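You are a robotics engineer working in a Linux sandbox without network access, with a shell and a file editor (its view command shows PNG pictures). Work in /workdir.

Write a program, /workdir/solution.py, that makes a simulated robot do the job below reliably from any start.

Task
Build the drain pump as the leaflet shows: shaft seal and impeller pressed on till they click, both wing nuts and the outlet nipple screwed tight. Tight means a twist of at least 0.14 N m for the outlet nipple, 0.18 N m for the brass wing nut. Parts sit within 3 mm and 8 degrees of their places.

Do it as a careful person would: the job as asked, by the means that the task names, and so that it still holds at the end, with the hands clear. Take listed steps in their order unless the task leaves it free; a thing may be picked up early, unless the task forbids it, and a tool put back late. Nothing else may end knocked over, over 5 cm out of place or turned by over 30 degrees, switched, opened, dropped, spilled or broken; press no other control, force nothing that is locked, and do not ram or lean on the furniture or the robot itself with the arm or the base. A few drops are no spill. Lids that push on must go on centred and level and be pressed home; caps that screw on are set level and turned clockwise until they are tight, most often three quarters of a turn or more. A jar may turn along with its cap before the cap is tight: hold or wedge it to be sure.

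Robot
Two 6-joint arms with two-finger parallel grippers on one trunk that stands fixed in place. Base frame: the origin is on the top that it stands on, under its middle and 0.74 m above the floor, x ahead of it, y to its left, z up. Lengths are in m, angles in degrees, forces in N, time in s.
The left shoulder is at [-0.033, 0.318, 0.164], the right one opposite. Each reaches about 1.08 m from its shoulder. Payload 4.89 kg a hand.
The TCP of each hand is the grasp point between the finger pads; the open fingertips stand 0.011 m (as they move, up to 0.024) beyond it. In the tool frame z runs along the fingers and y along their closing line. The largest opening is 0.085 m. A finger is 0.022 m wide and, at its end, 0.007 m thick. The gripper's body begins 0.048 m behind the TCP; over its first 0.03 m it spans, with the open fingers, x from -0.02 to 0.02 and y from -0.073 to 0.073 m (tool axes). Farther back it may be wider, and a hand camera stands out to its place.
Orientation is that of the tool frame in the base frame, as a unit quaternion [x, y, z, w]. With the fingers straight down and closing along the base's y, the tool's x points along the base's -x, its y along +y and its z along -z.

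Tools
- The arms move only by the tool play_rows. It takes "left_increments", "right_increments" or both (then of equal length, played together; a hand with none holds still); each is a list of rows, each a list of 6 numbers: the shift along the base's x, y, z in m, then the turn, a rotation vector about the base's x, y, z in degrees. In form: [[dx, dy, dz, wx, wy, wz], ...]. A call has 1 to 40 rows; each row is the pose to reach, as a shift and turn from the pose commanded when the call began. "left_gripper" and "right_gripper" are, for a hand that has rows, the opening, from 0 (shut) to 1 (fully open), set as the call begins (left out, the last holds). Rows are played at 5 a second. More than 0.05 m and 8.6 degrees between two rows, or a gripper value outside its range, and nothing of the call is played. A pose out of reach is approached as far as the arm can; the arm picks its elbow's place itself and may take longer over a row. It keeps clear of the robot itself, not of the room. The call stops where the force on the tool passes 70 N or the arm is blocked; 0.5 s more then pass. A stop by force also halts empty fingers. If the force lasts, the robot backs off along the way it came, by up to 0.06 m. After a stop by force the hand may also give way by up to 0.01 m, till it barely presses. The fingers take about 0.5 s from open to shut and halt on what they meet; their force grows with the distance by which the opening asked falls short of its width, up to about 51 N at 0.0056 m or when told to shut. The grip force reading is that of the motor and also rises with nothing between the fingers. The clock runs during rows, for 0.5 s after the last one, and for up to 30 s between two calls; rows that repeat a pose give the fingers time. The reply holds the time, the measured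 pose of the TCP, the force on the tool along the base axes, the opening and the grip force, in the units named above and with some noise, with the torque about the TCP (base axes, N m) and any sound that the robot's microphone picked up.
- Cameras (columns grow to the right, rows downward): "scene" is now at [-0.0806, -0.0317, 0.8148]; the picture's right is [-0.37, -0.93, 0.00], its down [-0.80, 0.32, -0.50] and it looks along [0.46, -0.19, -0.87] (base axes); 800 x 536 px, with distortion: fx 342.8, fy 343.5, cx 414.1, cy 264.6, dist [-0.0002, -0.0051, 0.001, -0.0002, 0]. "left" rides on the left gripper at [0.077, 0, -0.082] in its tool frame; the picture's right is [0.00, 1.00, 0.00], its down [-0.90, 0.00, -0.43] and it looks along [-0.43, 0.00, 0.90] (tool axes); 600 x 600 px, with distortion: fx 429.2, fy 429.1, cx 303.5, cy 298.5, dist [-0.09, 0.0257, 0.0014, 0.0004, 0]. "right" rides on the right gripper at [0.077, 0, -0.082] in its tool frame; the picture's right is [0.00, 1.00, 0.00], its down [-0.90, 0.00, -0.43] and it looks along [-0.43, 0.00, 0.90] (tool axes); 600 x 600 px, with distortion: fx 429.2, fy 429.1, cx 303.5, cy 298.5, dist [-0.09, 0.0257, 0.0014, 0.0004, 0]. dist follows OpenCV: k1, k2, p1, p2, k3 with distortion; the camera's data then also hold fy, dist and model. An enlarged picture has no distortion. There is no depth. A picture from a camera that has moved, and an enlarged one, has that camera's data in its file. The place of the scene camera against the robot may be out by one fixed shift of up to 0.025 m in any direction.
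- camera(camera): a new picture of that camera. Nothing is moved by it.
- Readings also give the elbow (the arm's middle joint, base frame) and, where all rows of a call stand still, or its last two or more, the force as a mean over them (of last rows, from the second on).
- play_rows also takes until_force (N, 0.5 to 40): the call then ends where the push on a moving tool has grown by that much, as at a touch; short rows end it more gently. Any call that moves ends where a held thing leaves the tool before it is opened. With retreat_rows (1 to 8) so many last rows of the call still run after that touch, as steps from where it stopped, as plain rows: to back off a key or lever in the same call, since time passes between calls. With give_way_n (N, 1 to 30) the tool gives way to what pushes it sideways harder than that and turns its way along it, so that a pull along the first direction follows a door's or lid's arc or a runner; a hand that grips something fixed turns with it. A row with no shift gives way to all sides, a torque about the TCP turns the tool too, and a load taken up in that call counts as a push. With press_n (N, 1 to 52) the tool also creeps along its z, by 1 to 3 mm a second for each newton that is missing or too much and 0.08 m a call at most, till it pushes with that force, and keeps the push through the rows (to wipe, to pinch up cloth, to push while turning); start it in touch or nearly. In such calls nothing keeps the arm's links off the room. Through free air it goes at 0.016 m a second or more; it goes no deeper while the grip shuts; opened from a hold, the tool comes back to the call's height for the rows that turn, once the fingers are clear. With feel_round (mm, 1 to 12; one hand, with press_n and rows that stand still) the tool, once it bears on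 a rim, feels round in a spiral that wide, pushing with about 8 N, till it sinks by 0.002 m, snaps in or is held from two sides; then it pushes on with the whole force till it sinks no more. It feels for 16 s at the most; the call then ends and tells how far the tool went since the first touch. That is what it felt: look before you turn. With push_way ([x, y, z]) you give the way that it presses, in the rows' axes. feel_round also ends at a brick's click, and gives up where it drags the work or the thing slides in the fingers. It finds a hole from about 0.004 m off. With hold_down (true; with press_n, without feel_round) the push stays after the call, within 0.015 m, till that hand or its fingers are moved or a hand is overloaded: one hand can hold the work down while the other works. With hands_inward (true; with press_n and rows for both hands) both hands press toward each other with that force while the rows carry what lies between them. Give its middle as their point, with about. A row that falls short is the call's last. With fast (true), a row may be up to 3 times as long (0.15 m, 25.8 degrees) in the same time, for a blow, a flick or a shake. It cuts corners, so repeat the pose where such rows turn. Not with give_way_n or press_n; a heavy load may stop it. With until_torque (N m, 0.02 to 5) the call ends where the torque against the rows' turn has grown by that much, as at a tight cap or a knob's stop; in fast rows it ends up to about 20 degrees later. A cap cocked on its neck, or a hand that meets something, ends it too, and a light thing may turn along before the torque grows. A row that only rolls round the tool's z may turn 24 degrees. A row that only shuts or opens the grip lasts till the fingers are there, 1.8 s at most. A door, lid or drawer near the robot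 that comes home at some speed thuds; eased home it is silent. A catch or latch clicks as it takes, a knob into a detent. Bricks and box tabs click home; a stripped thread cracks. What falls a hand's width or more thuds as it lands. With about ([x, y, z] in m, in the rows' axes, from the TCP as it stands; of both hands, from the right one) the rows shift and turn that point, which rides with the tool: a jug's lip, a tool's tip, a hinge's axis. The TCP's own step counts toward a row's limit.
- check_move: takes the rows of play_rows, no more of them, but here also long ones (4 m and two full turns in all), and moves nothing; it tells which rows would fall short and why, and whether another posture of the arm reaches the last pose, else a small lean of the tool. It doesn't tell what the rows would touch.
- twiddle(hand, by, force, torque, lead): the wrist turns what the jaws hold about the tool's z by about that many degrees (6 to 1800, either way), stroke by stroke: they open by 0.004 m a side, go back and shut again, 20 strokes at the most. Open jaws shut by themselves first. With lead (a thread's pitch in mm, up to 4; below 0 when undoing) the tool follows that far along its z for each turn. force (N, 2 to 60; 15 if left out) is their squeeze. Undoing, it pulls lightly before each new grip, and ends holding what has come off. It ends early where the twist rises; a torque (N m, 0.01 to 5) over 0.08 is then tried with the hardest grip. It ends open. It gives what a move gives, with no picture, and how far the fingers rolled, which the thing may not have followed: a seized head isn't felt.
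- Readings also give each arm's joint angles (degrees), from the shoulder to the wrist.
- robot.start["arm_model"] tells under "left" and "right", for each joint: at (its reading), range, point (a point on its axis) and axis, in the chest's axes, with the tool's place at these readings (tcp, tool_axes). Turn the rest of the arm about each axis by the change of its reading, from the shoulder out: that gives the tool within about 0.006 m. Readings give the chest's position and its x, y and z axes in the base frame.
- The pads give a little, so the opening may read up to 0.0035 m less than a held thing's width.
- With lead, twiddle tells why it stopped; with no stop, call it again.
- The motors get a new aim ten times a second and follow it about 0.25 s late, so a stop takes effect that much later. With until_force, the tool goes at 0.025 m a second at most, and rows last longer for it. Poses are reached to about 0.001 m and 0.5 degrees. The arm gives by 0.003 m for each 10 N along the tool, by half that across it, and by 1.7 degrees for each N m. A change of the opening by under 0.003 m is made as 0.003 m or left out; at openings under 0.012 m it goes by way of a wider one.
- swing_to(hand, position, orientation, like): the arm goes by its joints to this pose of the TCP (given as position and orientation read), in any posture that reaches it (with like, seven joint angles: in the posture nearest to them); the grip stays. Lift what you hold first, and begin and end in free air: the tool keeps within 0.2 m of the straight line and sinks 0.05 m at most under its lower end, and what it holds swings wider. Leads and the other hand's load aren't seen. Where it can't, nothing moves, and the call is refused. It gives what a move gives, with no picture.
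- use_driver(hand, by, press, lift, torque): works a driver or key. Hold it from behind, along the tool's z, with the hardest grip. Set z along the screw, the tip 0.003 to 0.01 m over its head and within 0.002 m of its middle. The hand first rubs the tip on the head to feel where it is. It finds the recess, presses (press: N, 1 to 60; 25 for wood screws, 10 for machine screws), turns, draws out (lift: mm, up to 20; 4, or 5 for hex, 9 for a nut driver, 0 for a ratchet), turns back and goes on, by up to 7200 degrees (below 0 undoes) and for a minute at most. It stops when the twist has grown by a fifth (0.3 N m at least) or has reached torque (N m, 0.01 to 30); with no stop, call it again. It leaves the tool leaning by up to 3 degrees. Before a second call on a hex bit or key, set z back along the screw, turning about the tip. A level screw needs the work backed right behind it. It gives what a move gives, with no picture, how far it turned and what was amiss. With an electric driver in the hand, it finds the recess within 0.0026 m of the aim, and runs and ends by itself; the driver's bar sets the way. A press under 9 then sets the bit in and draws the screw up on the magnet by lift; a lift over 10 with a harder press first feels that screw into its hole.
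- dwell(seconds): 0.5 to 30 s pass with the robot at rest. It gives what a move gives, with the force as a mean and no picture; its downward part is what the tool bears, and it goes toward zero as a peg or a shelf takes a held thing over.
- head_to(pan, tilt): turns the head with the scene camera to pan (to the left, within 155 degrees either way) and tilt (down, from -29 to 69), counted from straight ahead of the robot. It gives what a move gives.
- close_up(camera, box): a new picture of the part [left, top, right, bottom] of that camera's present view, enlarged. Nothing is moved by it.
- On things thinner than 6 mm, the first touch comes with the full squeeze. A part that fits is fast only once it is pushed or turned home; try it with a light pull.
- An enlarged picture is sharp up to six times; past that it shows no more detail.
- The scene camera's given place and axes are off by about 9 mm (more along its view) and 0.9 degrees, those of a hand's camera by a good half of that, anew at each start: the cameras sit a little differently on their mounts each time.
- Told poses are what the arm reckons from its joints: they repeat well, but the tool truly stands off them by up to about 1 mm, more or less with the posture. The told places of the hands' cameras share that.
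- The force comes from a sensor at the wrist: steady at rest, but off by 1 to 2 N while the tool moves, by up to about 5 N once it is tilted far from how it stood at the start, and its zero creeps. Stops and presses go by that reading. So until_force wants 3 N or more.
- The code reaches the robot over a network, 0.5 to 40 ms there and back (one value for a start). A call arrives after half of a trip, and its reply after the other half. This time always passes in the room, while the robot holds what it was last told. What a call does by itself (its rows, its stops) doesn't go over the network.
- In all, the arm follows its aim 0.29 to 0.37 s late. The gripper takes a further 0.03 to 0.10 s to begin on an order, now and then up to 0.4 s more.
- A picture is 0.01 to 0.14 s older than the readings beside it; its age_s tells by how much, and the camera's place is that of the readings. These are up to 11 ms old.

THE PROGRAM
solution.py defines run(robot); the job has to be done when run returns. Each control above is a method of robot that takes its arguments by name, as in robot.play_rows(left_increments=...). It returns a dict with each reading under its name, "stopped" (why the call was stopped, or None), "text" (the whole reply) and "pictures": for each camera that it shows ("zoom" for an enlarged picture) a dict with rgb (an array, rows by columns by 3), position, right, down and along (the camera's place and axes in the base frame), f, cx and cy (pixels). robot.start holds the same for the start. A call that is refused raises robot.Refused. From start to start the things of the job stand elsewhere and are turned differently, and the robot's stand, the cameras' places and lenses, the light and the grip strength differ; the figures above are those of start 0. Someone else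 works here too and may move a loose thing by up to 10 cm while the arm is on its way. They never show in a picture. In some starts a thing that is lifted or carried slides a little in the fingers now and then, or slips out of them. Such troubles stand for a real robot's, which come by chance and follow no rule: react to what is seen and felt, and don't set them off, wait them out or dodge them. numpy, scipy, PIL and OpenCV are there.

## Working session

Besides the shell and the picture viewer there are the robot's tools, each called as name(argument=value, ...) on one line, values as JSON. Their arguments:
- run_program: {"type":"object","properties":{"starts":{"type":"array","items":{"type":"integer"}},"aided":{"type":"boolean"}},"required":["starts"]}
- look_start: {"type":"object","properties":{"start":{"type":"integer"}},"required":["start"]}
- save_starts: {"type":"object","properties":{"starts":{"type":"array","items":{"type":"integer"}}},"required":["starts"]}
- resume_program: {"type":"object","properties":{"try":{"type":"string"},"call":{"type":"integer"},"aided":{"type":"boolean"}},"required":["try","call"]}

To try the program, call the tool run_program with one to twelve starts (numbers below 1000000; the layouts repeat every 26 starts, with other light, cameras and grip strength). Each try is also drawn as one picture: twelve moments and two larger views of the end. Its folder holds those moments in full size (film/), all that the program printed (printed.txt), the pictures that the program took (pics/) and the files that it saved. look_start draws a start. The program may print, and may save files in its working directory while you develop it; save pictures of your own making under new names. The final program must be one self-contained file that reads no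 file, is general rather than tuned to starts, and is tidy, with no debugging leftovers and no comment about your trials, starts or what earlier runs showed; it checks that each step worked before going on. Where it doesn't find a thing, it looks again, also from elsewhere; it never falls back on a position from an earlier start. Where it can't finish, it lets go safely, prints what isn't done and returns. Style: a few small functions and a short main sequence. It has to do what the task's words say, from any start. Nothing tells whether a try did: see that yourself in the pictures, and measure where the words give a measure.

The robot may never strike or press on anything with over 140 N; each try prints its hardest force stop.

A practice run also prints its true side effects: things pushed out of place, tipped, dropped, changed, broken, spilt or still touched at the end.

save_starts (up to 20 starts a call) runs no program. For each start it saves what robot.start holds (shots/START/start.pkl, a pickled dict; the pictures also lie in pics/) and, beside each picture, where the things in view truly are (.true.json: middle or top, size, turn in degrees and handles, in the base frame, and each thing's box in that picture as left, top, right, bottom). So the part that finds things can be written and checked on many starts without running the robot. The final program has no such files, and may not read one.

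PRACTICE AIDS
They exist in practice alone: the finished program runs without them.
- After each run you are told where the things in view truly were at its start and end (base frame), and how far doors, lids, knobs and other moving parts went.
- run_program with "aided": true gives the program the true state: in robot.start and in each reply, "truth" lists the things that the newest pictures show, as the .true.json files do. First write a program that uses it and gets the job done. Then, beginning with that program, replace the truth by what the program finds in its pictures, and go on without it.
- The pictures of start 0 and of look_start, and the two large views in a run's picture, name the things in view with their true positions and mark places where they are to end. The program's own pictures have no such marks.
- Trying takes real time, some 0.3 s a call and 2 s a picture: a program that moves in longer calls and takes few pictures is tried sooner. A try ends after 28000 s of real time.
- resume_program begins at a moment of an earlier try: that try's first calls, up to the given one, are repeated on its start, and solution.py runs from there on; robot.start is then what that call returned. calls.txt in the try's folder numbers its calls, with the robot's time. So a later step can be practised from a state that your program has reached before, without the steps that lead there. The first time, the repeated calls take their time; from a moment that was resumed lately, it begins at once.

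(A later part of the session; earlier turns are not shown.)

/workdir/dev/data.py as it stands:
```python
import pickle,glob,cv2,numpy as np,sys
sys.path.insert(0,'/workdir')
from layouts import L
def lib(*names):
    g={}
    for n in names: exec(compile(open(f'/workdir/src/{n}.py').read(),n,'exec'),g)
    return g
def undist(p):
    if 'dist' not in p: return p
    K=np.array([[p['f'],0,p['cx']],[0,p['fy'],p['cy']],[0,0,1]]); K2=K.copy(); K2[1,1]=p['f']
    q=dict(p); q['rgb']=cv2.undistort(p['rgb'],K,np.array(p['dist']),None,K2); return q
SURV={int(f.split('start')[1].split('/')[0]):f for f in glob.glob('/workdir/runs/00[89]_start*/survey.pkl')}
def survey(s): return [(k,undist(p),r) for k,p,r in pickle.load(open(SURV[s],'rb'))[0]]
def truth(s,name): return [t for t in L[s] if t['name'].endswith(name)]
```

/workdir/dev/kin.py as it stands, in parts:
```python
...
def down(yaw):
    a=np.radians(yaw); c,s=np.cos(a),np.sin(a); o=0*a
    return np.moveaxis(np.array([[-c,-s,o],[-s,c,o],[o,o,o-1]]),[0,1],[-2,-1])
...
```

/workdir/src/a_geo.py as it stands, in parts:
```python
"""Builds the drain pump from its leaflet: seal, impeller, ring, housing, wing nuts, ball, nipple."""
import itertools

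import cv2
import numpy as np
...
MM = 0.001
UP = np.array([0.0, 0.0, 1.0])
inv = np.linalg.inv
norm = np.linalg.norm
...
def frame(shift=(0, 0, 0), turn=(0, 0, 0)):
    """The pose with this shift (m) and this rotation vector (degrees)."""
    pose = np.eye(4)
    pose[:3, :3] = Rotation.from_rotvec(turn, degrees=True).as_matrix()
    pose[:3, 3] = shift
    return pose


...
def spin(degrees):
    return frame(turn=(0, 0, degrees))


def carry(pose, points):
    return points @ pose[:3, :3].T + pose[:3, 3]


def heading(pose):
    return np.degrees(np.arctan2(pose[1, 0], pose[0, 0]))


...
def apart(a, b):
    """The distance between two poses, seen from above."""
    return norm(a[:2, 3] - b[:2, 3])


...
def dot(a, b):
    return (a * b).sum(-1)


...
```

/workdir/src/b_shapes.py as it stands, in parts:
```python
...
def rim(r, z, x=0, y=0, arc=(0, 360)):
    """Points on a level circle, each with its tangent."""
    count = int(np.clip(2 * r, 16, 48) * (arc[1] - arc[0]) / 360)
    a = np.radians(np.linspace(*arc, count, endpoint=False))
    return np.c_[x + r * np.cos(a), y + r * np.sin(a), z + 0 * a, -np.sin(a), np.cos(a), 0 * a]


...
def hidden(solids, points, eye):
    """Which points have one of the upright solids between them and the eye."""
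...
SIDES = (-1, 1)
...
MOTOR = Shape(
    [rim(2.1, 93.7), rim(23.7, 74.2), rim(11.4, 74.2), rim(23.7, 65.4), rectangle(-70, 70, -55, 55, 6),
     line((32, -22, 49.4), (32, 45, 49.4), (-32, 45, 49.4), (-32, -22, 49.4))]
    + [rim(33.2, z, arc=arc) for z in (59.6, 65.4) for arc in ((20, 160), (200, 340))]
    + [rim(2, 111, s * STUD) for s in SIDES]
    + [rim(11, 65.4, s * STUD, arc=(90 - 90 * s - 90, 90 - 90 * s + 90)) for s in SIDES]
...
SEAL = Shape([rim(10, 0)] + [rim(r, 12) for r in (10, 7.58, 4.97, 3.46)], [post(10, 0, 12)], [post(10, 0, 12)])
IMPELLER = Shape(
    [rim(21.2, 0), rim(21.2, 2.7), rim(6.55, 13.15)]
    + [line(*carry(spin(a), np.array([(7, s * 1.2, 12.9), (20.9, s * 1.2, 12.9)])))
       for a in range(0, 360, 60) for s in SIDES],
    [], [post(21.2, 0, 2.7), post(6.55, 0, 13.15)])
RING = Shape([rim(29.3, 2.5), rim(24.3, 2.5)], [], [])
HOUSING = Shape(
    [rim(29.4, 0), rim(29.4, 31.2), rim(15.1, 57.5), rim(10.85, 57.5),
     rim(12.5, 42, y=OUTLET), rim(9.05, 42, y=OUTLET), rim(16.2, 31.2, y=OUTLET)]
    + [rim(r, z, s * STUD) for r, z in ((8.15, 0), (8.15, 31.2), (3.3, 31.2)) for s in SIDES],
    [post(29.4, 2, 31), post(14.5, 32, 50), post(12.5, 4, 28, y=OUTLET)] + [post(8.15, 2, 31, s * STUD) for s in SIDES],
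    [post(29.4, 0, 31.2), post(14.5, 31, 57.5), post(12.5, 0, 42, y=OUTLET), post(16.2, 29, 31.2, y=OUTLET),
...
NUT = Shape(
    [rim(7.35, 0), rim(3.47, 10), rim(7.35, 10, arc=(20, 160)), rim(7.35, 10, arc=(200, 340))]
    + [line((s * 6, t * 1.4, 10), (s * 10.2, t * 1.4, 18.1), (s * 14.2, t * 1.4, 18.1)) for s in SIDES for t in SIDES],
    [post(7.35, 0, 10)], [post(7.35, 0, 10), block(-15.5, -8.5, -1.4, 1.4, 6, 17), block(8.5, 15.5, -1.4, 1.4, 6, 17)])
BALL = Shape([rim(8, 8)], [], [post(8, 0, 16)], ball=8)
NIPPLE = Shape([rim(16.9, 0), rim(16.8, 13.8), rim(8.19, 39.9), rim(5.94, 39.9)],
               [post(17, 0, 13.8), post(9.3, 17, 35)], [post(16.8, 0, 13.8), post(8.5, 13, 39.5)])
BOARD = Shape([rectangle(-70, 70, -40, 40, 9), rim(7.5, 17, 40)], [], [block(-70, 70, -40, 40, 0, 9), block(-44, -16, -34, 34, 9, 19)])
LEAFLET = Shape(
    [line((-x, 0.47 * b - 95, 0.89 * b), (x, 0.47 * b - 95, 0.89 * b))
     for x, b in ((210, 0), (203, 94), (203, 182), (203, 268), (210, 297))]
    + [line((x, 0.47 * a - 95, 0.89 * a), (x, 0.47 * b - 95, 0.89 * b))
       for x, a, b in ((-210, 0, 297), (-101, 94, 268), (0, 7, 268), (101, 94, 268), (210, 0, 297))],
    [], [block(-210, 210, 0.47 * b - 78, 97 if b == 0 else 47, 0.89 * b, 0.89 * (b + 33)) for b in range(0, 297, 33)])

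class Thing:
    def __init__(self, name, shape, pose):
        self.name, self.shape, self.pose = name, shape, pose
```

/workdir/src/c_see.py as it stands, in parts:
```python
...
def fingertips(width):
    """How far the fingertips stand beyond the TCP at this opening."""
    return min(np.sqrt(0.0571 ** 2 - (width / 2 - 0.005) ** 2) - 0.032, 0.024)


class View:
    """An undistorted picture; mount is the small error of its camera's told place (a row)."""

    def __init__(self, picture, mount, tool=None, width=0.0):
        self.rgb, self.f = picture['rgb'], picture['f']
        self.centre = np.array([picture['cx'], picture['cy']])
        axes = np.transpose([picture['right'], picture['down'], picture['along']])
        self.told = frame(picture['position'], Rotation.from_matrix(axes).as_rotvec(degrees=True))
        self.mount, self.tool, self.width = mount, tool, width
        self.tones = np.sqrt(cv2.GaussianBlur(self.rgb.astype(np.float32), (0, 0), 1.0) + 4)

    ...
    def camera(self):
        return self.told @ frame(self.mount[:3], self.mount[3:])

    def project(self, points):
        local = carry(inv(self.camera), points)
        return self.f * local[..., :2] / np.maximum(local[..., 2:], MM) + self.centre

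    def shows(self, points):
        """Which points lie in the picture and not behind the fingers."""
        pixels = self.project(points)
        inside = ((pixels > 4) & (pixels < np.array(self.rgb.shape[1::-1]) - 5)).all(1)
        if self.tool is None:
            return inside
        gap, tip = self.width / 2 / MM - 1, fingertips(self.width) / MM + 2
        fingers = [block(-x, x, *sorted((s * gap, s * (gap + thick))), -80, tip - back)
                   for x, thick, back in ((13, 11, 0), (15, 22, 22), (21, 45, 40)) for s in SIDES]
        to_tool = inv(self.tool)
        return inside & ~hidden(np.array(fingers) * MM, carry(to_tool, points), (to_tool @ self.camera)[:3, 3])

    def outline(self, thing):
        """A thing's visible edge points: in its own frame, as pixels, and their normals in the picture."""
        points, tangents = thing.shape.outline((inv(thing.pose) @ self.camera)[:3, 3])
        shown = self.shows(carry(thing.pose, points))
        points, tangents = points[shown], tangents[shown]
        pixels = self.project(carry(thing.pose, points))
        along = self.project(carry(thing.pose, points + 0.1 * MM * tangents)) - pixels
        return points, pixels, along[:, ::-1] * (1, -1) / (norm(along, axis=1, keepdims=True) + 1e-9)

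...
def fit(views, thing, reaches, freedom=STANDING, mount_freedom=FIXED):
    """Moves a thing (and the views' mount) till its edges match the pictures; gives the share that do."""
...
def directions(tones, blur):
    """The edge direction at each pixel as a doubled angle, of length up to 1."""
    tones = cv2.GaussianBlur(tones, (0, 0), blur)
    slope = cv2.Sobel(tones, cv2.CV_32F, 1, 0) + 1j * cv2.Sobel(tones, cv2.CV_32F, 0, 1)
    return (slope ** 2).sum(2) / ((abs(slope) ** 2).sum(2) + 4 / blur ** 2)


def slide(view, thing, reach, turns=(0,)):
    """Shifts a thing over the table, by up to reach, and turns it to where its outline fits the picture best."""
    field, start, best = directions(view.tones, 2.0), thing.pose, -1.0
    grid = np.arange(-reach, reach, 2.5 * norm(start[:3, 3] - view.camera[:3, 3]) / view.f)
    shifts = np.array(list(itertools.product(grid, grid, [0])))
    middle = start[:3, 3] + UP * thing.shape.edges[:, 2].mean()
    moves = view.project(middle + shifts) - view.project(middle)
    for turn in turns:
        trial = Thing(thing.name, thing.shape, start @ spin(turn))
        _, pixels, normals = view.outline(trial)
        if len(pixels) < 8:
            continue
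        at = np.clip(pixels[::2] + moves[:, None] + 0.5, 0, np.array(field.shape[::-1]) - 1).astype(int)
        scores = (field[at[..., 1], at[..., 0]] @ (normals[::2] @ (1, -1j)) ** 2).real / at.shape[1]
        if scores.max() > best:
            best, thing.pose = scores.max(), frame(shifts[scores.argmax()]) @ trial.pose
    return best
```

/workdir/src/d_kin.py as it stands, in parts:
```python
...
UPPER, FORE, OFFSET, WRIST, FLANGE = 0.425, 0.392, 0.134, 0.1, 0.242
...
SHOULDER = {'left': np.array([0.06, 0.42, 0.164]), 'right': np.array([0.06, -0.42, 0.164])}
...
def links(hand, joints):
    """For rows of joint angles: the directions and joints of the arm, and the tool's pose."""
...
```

View /workdir/v/a.png

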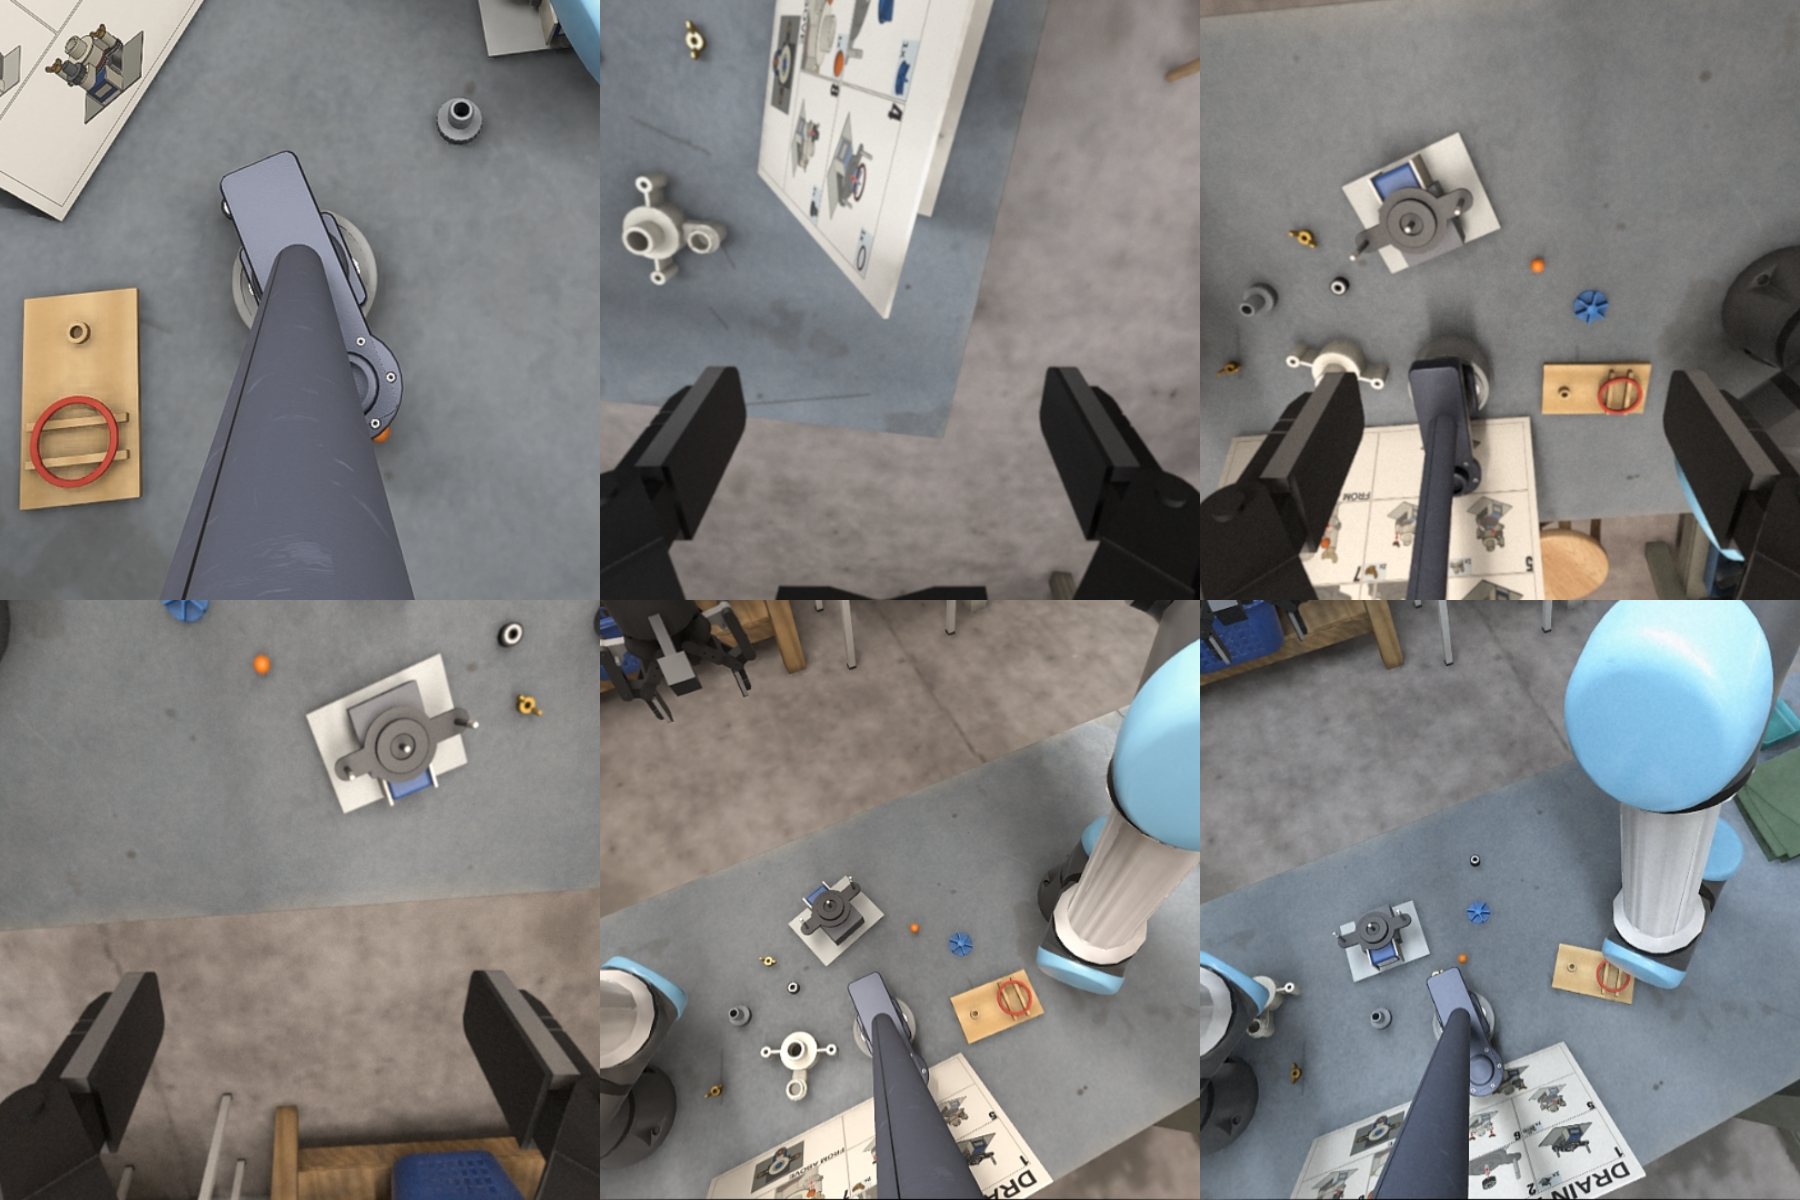

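```bash
cd /workdir && cat >> src/d_kin.py <<'EOF'

def body(hand, joints, width):
    """The arm as a chain of balls (x, y, z, radius), for rows of joint angles."""
    side, _, link, elbow, wrist, tool = links(hand, joints)
    base, flange = SHOULDER[hand] + 0 * side, wrist + OFFSET * side + WRIST * link
    limbs = ((base - 0.155 * UP, base - 0.155 * UP, 0.088, 1), (base - 0.1 * UP, base + 0.02 * UP, 0.06, 5),
             (base + 0.068 * side, base + 0.158 * side, 0.06, 4), (base + 0.138 * side, elbow + 0.138 * side, 0.05, 12),
             (elbow + 0.03 * side, elbow + 0.15 * side, 0.06, 4), (elbow, wrist, 0.04, 12),
             (wrist - 0.013 * side, wrist + 0.127 * side, 0.056, 4), (flange - 0.14 * link, flange, 0.04, 5),
             (flange, flange + 0.14 * tool[:, :3, 2], 0.044, 5))
    half, tip = width / 2, fingertips(width)
    gripper = np.array([(0.055, 0, -0.11, 0.022), (0.082, 0, -0.097, 0.02)] + [
        (x, s * y, z, r) for s in SIDES for x, y, z, r in (
            (0, 0.044 + 0.22 * width, -0.058, 0.018), (0, half + 0.014, -0.035, 0.018), (0, half + 0.004, tip - 0.024, 0.013),
            (-0.006, half + 0.003, tip - 0.006, 0.006), (0.006, half + 0.003, tip - 0.006, 0.006))])
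    centres = [np.linspace(a, b, count, axis=1) for a, b, _, count in limbs]
    centres = np.hstack(centres + [gripper[:, :3] @ tool[:, :3, :3].transpose(0, 2, 1) + tool[:, None, :3, 3]])
    radii = np.concatenate([[r] * count for _, _, r, count in limbs] + [gripper[:, 3]])
    return np.dstack([centres, radii + 0 * centres[..., 0]])


INNER, OUTER, HAND = slice(0, 22), slice(38, None), 50
MAST = np.vstack([np.linspace((0, 0, 0.1, 0.02), (-0.17, 0, 0.78, 0.02), 30),
                  np.linspace((-0.095, 0, 0.11, 0.022), (0.045, 0, 0.11, 0.022), 8),
                  np.linspace((0, 0, 0, 0.052), (0, 0, 0.08, 0.04), 4)])
EOF
python3 - <<'EOF'
s=open('/workdir/src/c_see.py').read()
s=s.replace('''    def __init__(self, picture, mount, tool=None, width=0.0):''','''    def __init__(self, picture, mount, balls=np.zeros((0, 4)), tool=None, width=0.0):''')
s=s.replace('''        self.mount, self.tool, self.width = mount, tool, width
''','''        self.mount, self.balls, self.tool, self.width, self.screens = mount, balls, tool, width, []
''')
s=s.replace('''        """Which points lie in the picture and not behind the fingers."""
        pixels = self.project(points)
        inside = ((pixels > 4) & (pixels < np.array(self.rgb.shape[1::-1]) - 5)).all(1)
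''','''        """Which points lie in the picture and not behind the robot or one of the screening things."""
        pixels, eye = self.project(points), self.camera[:3, 3]
        inside = ((pixels > 4) & (pixels < np.array(self.rgb.shape[1::-1]) - 5)).all(1)
        inside &= ~shaded(self.balls, points, eye)
        for thing in self.screens:
            inside &= ~hidden(thing.shape.solids, carry(inv(thing.pose), points), carry(inv(thing.pose), eye))
''')
s=s.replace('''class View:''','''def shaded(balls, points, eye):
    """Which points have one of the balls between them and the eye."""
    rays, centres = points - eye, balls[:, :3] - eye
    lengths, onto = dot(rays, rays)[:, None], rays @ centres.T
    part = np.clip(onto / lengths, 0.1, 1)
    return (dot(centres, centres) - 2 * part * onto + part ** 2 * lengths < balls[:, 3] ** 2).any(1)


class View:''')
s=s.replace('''    def outline(self, thing):''','''    def colours(self, points):
        return cv2.remap(self.tones, self.project(points).astype(np.float32), None, cv2.INTER_LINEAR,
                         borderMode=cv2.BORDER_REPLICATE)

    def outline(self, thing):''')
open('/workdir/src/c_see.py','w').write(s)
s=open('/workdir/src/b_shapes.py').read()
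s=s[:s.index('class Thing:')]+'''class Kind(NamedTuple):
    """period: the turn that leaves it as it was (0: round). skin: radius and height (mm) of a circle on it, where
    the logarithms of red over green and of green over blue lie within tint. grain: the search's pixel (mm)."""
    name: str
    shape: Shape
    period: int
    skin: tuple
    tint: tuple
    grain: float
    count: int = 1


GREY = (-0.25, 0.25, -0.25, 0.25)
KINDS = {kind.name: kind for kind in (
    Kind('leaflet', LEAFLET, 360, (60, 150), GREY, 6),
    Kind('board', BOARD, 360, (36, 9), (0.05, 0.5, 0.1, 0.8), 3),
    Kind('motor', MOTOR, 360, (18, 74), GREY, 2.5),
    Kind('housing', HOUSING, 360, (24, 31), GREY, 2.5),
    Kind('impeller', IMPELLER, 60, (14, 5), (-1.5, -0.15, -1.5, -0.15), 1.5),
    Kind('ring', RING, 0, (26.8, 4), (0.4, 2, -0.3, 0.5), 1.5),
    Kind('nipple', NIPPLE, 0, (13, 14), GREY, 1.5),
    Kind('ball', BALL, 0, (3, 8), (0.3, 1.5, 0.4, 2.5), 1.5),
    Kind('seal', SEAL, 0, (7, 12), GREY, 1.2),
    Kind('nut', NUT, 180, (7, 8), (-0.05, 0.45, 0.2, 1.8), 1.2, count=2))}


class Thing:
    """A thing at a pose that may be off by doubt (m); score tells how well it matched a picture."""

    def __init__(self, name, pose, doubt=0.0, score=0.0):
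        self.name, self.kind, self.shape = name, KINDS[name], KINDS[name].shape
        self.pose, self.doubt, self.score = pose, doubt, score

    @property
    def middle(self):
        return carry(self.pose, UP * self.shape.edges[:, 2].mean())
'''
open('/workdir/src/b_shapes.py','w').write(s)
s=open('/workdir/src/a_geo.py').read()
s=s.replace("import itertools\n","import itertools\nfrom typing import NamedTuple\n")
open('/workdir/src/a_geo.py','w').write(s)
s=open('/workdir/src/c_see.py').read()
s=s[:s.index('def slide(')]+'''def slide(view, thing, reach, turns=(0,), blur=2.0):
    """Shifts a thing over the table, by up to reach, and turns it to where its outline fits the picture best."""
    field, start, best = view.directions(blur), thing.pose, 0.0
    step = 1.25 * blur * norm(thing.middle - view.camera[:3, 3]) / view.f
    grid = np.arange(-int(reach / step), int(reach / step) + 1) * step
    shifts = np.array(list(itertools.product(grid, grid, [0])))
    moves = view.project(thing.middle + shifts) - view.project(thing.middle)
    for turn in turns:
        trial = copy.copy(thing)
        trial.pose = start @ spin(turn)
        _, pixels, normals = view.outline(trial)
        if len(pixels) < 12:
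            continue
        at = np.clip(pixels[::2] + moves[:, None] + 0.5, 0, np.array(field.shape[::-1]) - 1).astype(int)
        scores = (field[at[..., 1], at[..., 0]] @ (normals[::2] @ (1, -1j)) ** 2).real / at.shape[1]
        if scores.max() > best:
            best, thing.pose = scores.max(), frame(shifts[scores.argmax()]) @ trial.pose
    return best


def match_map(view, kind, ground):
    """How well a kind's level edges match the picture laid flat at their heights, and at which turn."""
    edges = kind.shape.edges[(kind.shape.edges[:, 5] == 0) & ~hidden(kind.shape.solids, kind.shape.edges[:, :3], 9 * UP)]
    grain = kind.grain * MM
    levels, half = np.round(edges[:, 2] / (2 * grain)), int(norm(edges[:, :2], axis=1).max() / grain) + 1
    turns = np.arange(0, kind.period or 1, min(110 / half, 18) * 1.5)
    scores = np.zeros((len(turns), *ground.shape[:2]), np.float32)
    for level in np.unique(levels):
        here = edges[levels == level]
        field = directions(view.colours(ground + UP * (here[:, 2].mean() + 0.019 * (kind.name == 'ring'))), 1.0)
        for score, turn in zip(scores, np.exp(1j * np.radians(turns))):
            at, kernel = here[:, :2] @ (1, 1j) * turn / grain + half * (1 + 1j), np.zeros((2 * half + 1,) * 2, complex)
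            np.add.at(kernel, (np.round(at.imag).astype(int), np.round(at.real).astype(int)),
                      -(here[:, 3:5] @ (1, 1j) * turn) ** 2 / len(edges))
            score += cv2.filter2D(field.real, -1, kernel.real) + cv2.filter2D(field.imag, -1, kernel.imag)
    return scores.max(0), turns[scores.argmax(0)]


def tinted(view, thing):
    """Whether the picture has the thing's colour at its place."""
    red, green, blue = 2 * np.log(np.median(view.colours(carry(thing.pose, rim(*thing.kind.skin)[None, :, :3] * MM))[0], 0))
    low, high = np.reshape(thing.kind.tint, (2, 2)).T
    return ((low < (red - green, green - blue)) & ((red - green, green - blue) < high)).all()


def sightings(view, kind, area):
    """The things of a kind that a picture seems to show within an area of the table (two corners)."""
    axes = [np.arange(low, high, kind.grain * MM) for low, high in np.transpose(area)]
    ground = np.dstack(np.meshgrid(*axes, [0]))
    scores, turns = match_map(view, kind, ground)
    peaks = (scores == cv2.dilate(scores, np.ones((9, 9)))) & (scores > 0.12)
    order = np.argsort(-scores[peaks])[:150]
    things = [Thing(kind.name, frame(place + UP * 0.019 * (kind.name == 'ring'), turn * UP), score=s)
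              for place, turn, s in zip(ground[peaks][order], turns[peaks][order], scores[peaks][order])]
    shown = view.shows(np.reshape([thing.middle for thing in things], (-1, 3)))
    things = list(itertools.islice((t for t in itertools.compress(things, shown) if tinted(view, t)), 3 + kind.count))
    for thing in things:
        thing.map = thing.score
        fit([view], thing, np.array([2, 1.4, 1]) * kind.grain)
        thing.share = fit([view], thing, [kind.grain])
        thing.score = slide(view, thing, 0, blur=1.5)
    return things
'''
s=s.replace('''    def outline(self, thing):''','''    def directions(self, blur):
        if blur not in self.fields:
            self.fields[blur] = directions(self.tones, blur)
        return self.fields[blur]

    def outline(self, thing):''').replace("self.screens = mount, balls, tool, width, []","self.screens = mount, balls, tool, width, []\n        self.fields = {}")
open('/workdir/src/c_see.py','w').write(s)
s=open('/workdir/src/a_geo.py').read()
s=s.replace("import itertools\n","import copy\nimport itertools\n")
open('/workdir/src/a_geo.py','w').write(s)
EOF
cat >> dev/data.py <<'EOF'
def mkview(g,k,p,r):
    q={h:np.delete(np.array(r[h+'_joint angles'],float),2) for h in ('left','right')}
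    B={h:g['body'](h,q[h],0.085)[0] for h in q}; tool=None
    if k in B: tool=g['links'](k,q[k])[-1][0]; B[k]=B[k][:38]
    return g['View'](p,np.zeros(6),np.vstack([*B.values(),g['MAST']]),tool,0.085)
def tpose(g,t):
    pose=g['frame']((*t['centre'][:2],t['foot_top_z'][0]),(0,0,t['yaw']))
    return pose@g['frame']((0,0.0215,0)) if t['name'].endswith('housing') else pose
def tr(s,name):
    return truth(s,{'ring':'sealing ring'}.get(name,name))
EOF
cat > dev/det.py <<'EOF'
from data import *
import time,collections
cv2.setNumThreads(1)
g=lib('a_geo','b_shapes','c_see','d_kin'); globals().update(g)
R=[]; T=collections.Counter()
G=np.array(list(itertools.product(np.arange(-.5,.9,.03),np.arange(-.95,.6,.03),[0])))
for s in map(int,sys.argv[2:]):
    last=None
    for i,(k,p,r) in enumerate(survey(s)):
        if 'left_joint angles' in r: last=r
        v=mkview(g,k,p,last); seen=G[v.shows(G)]
        if len(seen)<20: continue
        area=np.array([seen.min(0)[:2]-.03,seen.max(0)[:2]+.03])
        for name,kind in KINDS.items():
            if i==0 and name!='leaflet': continue
            t0=time.time(); F=sightings(v,kind,area+([[-.2],[.2]] if name=='leaflet' else 0)); T[name]+=time.time()-t0
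            P=[tpose(g,t) for t in tr(s,name)]
            for f in F:
                d=min([apart(f.pose,p) for p in P] or [9]); 
                vis=len(v.outline(f)[0])/max(len(f.shape.outline((inv(f.pose)@v.camera)[:3,3])[0]),1)
                dy=min([abs((heading(f.pose)-heading(p)+kind.period/2)%kind.period-kind.period/2) for p in P] or [0]) if kind.period else 0
                R.append((s,i,k,name,d,dy,f.map,f.share,f.score,vis,f.pose))
            for p_ in P:
                th=Thing(name,p_); vis=v.shows(carry(p_,th.shape.edges[:,:3])).mean()
                R.append((s,i,k,name,-1,0,0,0,0,vis,p_))
            good=[f for f in F if f.score>.33 and min([apart(f.pose,p) for p in P] or [0])<.06]
            if name in('leaflet','motor','housing') and good: v.screens.append(max(good,key=lambda f:f.score))
print(T); pickle.dump(R,open(f'/workdir/v/det{sys.argv[1]}.pkl','wb'))
EOF
cd dev && export OMP_NUM_THREADS=1 OPENBLAS_NUM_THREADS=1 && time (python3 det.py a 3 11 4 & python3 det.py b 8 13 23; wait)
```

```text
Traceback (most recent call last):
  File "/workdir/dev/det.py", line 11, in <module>
    v=mkview(g,k,p,last); seen=G[v.shows(G)]
  File "/workdir/dev/data.py", line 16, in mkview
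    q={h:np.delete(np.array(r[h+'_joint angles'],float),2) for h in ('left','right')}
                            ~^^^^^^^^^^^^^^^^^^^
TypeError: 'NoneType' object is not subscriptable
Traceback (most recent call last):
  File "/workdir/dev/det.py", line 11, in <module>
    v=mkview(g,k,p,last); seen=G[v.shows(G)]
  File "/workdir/dev/data.py", line 16, in mkview
    q={h:np.delete(np.array(r[h+'_joint angles'],float),2) for h in ('left','right')}
                            ~^^^^^^^^^^^^^^^^^^^
TypeError: 'NoneType' object is not subscriptable

real	0m0.838s
user	0m0.960s
sys	0m0.330s
```

```bash
cd /workdir && sed -n 80,115p runs/008_start3/solution.py; python3 -c "
import sys; sys.path.insert(0,'dev')
from data import *
for k,p,r in survey(3): print(k, r if not isinstance(r,dict) else {a:(np.round(b,2).tolist() if 'joint' in a or 'position' in a else '') for a,b in r.items()})" | cut -c1-400
```

```text
    def goq(h,q1,**kw):
        nonlocal r
        q0=joints(r,h); n=int((np.abs(q1-q0)/[3,3,3,6,6,8]).max())+2
        F=frames(h,np.r_[np.linspace(q0,q1,n)[1:],[q1]])
        for i in range(0,n,20):
            r=robot.play_rows(**{h+'_increments':rel(h,F['p'][i:i+20],F['R'][i:i+20])},**kw); note(r)
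            if r['stopped']: print(h,q1.round(),joints(r,h),r['stopped']); return
    def qof(h,p,q7):
        q=ik(h,p,down(np.array(0.)))[0]; q[5]=q7; return q
    def keep(c,k):
        out.append((k,c['pictures'][k],{a:b for a,b in c.items() if a not in('pictures','truth')})); note(c)
    note(r)
    for h in SIDE:
        q=joints(r,h); goq(h,qof(h,np.array(r[h+'_position'])*[1,1,0]+[0,0,0.39],q[5]))
    r=robot.head_to(pan=-25,tilt=69)
    keep(robot.camera(camera='scene'),'scene')
    for b in ([140,60,480,288],[320,60,660,288],[140,230,480,458],[320,230,660,458]): keep(robot.close_up(camera='scene',box=b),'zoom')
    q0=joints(r,'right'); q=qof('right',[0.44,-0.42,0.39],0); q[0]=q0[0]
    for a in (-135,-45,45,135):
        q[5]=a; goq('right',q); keep(robot.camera(camera='right'),'right')
    q=joints(r,'left')
    for a in (0,80):
        q[5]=a; goq('left',q); keep(robot.camera(camera='left'),'left')
    pickle.dump((out,list(T.values())),open('survey.pkl','wb'))
    print(len(T))
scene {'stopped': '', 'text': '', 'taken': ''}
zoom {'stopped': '', 'text': '', '2.34 times; it has an f, cx and cy of its own': ''}
zoom {'stopped': '', 'text': '', '2.35 times; it has an f, cx and cy of its own': ''}
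zoom {'stopped': '', 'text': '', '2.35 times; it has an f, cx and cy of its own': ''}
zoom {'stopped': '', 'text': '', '2.35 times; it has an f, cx and cy of its own': ''}
right {'stopped': '', 'text': '', 'taken': ''}
right {'stopped': '', 'text': '', 'taken': ''}
right {'stopped': '', 'text': '', 'taken': ''}
right {'stopped': '', 'text': '', 'taken': ''}
left {'stopped': '', 'text': '', 'taken': ''}
left {'stopped': '', 'text': '', 'taken': ''}
```

```bash
cd /workdir && python3 - <<'EOF'
s=open('dev/data.py').read()
s=s.replace("def survey(s): return [(k,undist(p),r) for k,p,r in pickle.load(open(SURV[s],'rb'))[0]]",
'''def survey(s):
    import kin
    st=pickle.load(open(f'/workdir/shots/{s}/start.pkl','rb')); q={}; out=[]
    qof=lambda h,p:kin.ik(h,p,kin.down(np.array(0.)))[0]
    for h in kin.SIDE: q[h]=qof(h,np.array(st[h+'_position'])*[1,1,0]+[0,0,.39])
    q1=q['right'][0]
    for i,(k,p,r) in enumerate(pickle.load(open(SURV[s],'rb'))[0]):
        if k=='right': q[k]=qof(k,[.44,-.42,.39]); q[k][0]=q1; q[k][5]=(-135,-45,45,135)[i-5]
        if k=='left': q[k][5]=(0,80)[i-9]
        out.append((k,undist(p),{h+'_joint angles':np.insert(q[h],2,0) for h in q}))
    return out''')
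open('dev/data.py','w').write(s)
EOF
cd dev && export OMP_NUM_THREADS=1 OPENBLAS_NUM_THREADS=1 && time (python3 det.py a 3 11 4 & python3 det.py b 8 13 23; wait)
cat > ev.py <<'EOF'
import pickle,glob,numpy as np,collections
R=sum([pickle.load(open(f,'rb')) for f in glob.glob('/workdir/v/det?.pkl')],[])
for name in dict.fromkeys(r[3] for r in R):
    X=[r for r in R if r[3]==name and not (name in('leaflet','board') and not any(q[0]==r[0] and q[3]==name and q[4]<0 for q in R))]
    ok=lambda r:0<=r[4]<(.055 if r[2] in('zoom','scene') else .025) and r[5]<15
    best={}
    for r in X:
        if ok(r): 
            k=(r[0],r[1],round(r[10][0,3]/.04) if name=='nut' else 0)
            if k not in best or r[8]>best[k][8]: best[k]=r
    T=np.array([r[6:10] for r in best.values()]); F=sorted([r for r in X if r[4]>=0 and r[4]>.06],key=lambda r:-r[8]*r[9]**.5)
    miss=[(r[0],r[1],round(r[9],2)) for r in X if r[4]<0 and r[9]>.8 and not any(k[:2]==r[:2] for k in best)]
    print(name,'true',len(T),'map',np.percentile(T[:,0],[0,10,50]).round(2),'share',np.percentile(T[:,1],[0,10,50]).round(2),'score',np.percentile(T[:,2],[0,10,50]).round(2),'miss',miss)
    print('    false',' '.join('s%d.%d[%.2f %.2f %.2f v%.1f]'%(r[0],r[1],*r[6:10]) for r in F[:5]))
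    W=[r for r in X if 0<=r[4]<.05 and r[5]>15 and (r[0],r[1],0) in best and r[8]>best[r[0],r[1],0][8]]
    if W: print('    wrong yaw',[(r[0],r[1],round(r[5])) for r in W])
EOF
python3 ev.py
```

```text
Still running in the background as job /tmp/bash_jobs.1000/7d05c2770200 (pid 3949).
```

```bash
cd /workdir; top -bn1 | head -12; cat /tmp/bash_jobs.1000/7d05c2770200/stdout /tmp/bash_jobs.1000/7d05c2770200/stderr
```

```text
top - 03:32:31 up  3:40,  0 users,  load average: 2.06, 1.79, 1.01
Tasks: 85 total, 3 running, 82 sleep, 0 d-sleep, 0 stopped, 0 zombie
%Cpu(s):100.0 us,  0.0 sy,  0.0 ni,  0.0 id,  0.0 wa,  0.0 hi,  0.0 si,  0.0 st 
MiB Mem :   3984.7 total,   3481.3 free,    540.7 used,    173.4 buff/cache     
MiB Swap:      0.0 total,      0.0 free,      0.0 used.   3444.0 avail Mem 

  PID USER      PR  NI    VIRT    RES    SHR S  %CPU  %MEM     TIME+ COMMAND
 3953 agent     20   0  469412 168868  50784 R  98.8   4.1   9:41.88 python3.13
 3954 agent     20   0  480000 179416  50744 R  98.8   4.4   9:40.32 python3.13
    1 root      10 -10   65436  13416  10140 S   0.0   0.3   0:35.10 process_a+
    2 root      20   0       0      0      0 S   0.0   0.0   0:00.00 kthreadd
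    3 root      20   0       0      0      0 S   0.0   0.0   0:00.00 pool_work+
```

```bash
cat /tmp/bash_jobs.1000/7d05c2770200/stdout /tmp/bash_jobs.1000/7d05c2770200/stderr
```

```text
Counter({'motor': 275.86744260787964, 'housing': 123.91691255569458, 'leaflet': 69.78034162521362, 'nut': 56.20969033241272, 'board': 42.796677112579346, 'impeller': 19.305968046188354, 'nipple': 7.832584619522095, 'seal': 7.722841024398804, 'ball': 2.7702367305755615, 'ring': 2.6820216178894043})
Counter({'motor': 280.5492868423462, 'housing': 127.91783928871155, 'leaflet': 69.53327989578247, 'nut': 58.07089877128601, 'board': 43.238734006881714, 'impeller': 20.138456344604492, 'nipple': 8.099685192108154, 'seal': 7.897201299667358, 'ball': 2.9618844985961914, 'ring': 2.788628101348877})
leaflet true 6 map [0.42 0.45 0.49] share [0.39 0.41 0.49] score [0.16 0.16 0.29] miss [(8, 0, np.float64(0.98)), (8, 9, np.float64(0.99)), (8, 10, np.float64(0.82)), (13, 9, np.float64(0.81)), (13, 10, np.float64(0.92)), (23, 0, np.float64(0.95)), (23, 9, np.float64(0.88)), (23, 10, np.float64(0.88)), (3, 0, np.float64(0.99)), (3, 9, np.float64(0.87)), (3, 10, np.float64(0.9)), (11, 0, np.float64(1.0))]
    false s3.10[0.87 1.00 0.96 v0.8] s3.10[0.88 1.00 0.94 v0.7] s3.9[0.64 0.88 0.83 v0.8] s3.10[0.86 1.00 0.92 v0.6] s8.9[0.73 0.91 0.81 v0.7]
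board true 16 map [0.51 0.52 0.73] share [0.5  0.59 0.72] score [0.55 0.59 0.75] miss []
    false s8.1[0.57 0.45 0.52 v1.0] s23.1[0.55 0.42 0.50 v1.0] s8.10[0.51 0.59 0.49 v1.0] s23.10[0.44 0.65 0.55 v0.8] s3.1[0.53 0.39 0.48 v1.0]
motor true 31 map [0.22 0.26 0.44] share [0.28 0.57 0.81] score [0.13 0.39 0.59] miss []
    false s8.4[0.26 0.40 0.32 v0.8] s3.9[0.29 0.41 0.25 v1.0] s13.5[0.26 0.42 0.25 v1.0] s3.9[0.26 0.37 0.24 v1.0] s3.10[0.24 0.32 0.23 v1.0]
    wrong yaw [(11, 4, 170), (11, 4, 70)]
housing true 21 map [0.29 0.4  0.49] share [0.63 0.71 0.76] score [0.49 0.52 0.63] miss [(8, 2, np.float64(0.86))]
    false s4.3[0.32 0.50 0.47 v0.7] s11.6[0.31 0.36 0.37 v1.0] s11.5[0.33 0.38 0.37 v1.0] s4.3[0.27 0.46 0.38 v0.8] s3.10[0.29 0.32 0.33 v1.0]
impeller true 20 map [0.45 0.48 0.52] share [0.72 0.78 0.82] score [0.53 0.53 0.57] miss []
    false s8.7[0.39 0.45 0.40 v1.0] s13.10[0.29 0.47 0.38 v1.0] s8.6[0.39 0.58 0.37 v1.0] s4.7[0.15 0.56 0.28 v1.0] s8.5[0.27 0.43 0.27 v1.0]
ring true 20 map [0.53 0.66 0.72] share [0.55 0.62 0.78] score [0.51 0.67 0.75] miss []
    false 
nipple true 20 map [0.45 0.48 0.52] share [0.59 0.61 0.72] score [0.36 0.42 0.5 ] miss []
    false s8.9[0.55 0.59 0.62 v1.0] s13.9[0.48 0.39 0.54 v1.0] s13.3[0.58 0.44 0.51 v1.0] s13.4[0.58 0.40 0.51 v1.0] s11.3[0.41 0.43 0.50 v1.0]
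ball true 23 map [0.53 0.78 0.92] share [0.75 0.89 1.  ] score [0.   0.8  0.91] miss []
    false s11.1[0.70 0.69 0.84 v1.0] s23.1[0.51 0.69 0.84 v1.0] s23.2[0.51 0.69 0.83 v1.0] s13.2[0.65 0.81 0.83 v1.0] s8.2[0.53 0.75 0.82 v1.0]
seal true 12 map [0.55 0.56 0.68] share [0.6  0.61 0.74] score [0.46 0.47 0.59] miss []
    false s4.4[0.77 0.39 0.84 v1.0] s11.6[0.63 0.64 0.74 v1.0] s11.1[0.64 0.53 0.73 v1.0] s8.6[0.67 0.61 0.66 v1.0] s13.10[0.62 0.41 0.65 v1.0]
nut true 30 map [0.43 0.47 0.57] share [0.67 0.73 0.81] score [0.38 0.41 0.51] miss [(13, 5, np.float64(1.0)), (11, 3, np.float64(1.0)), (11, 4, np.float64(1.0)), (11, 9, np.float64(1.0))]
    false s8.2[0.54 0.53 0.53 v1.0] s4.5[0.44 0.71 0.53 v1.0] s11.1[0.44 0.49 0.49 v1.0] s23.1[0.59 0.72 0.48 v1.0] s11.2[0.47 0.50 0.49 v0.9]

real	10m23.964s
user	20m14.496s
sys	0m5.389s
```

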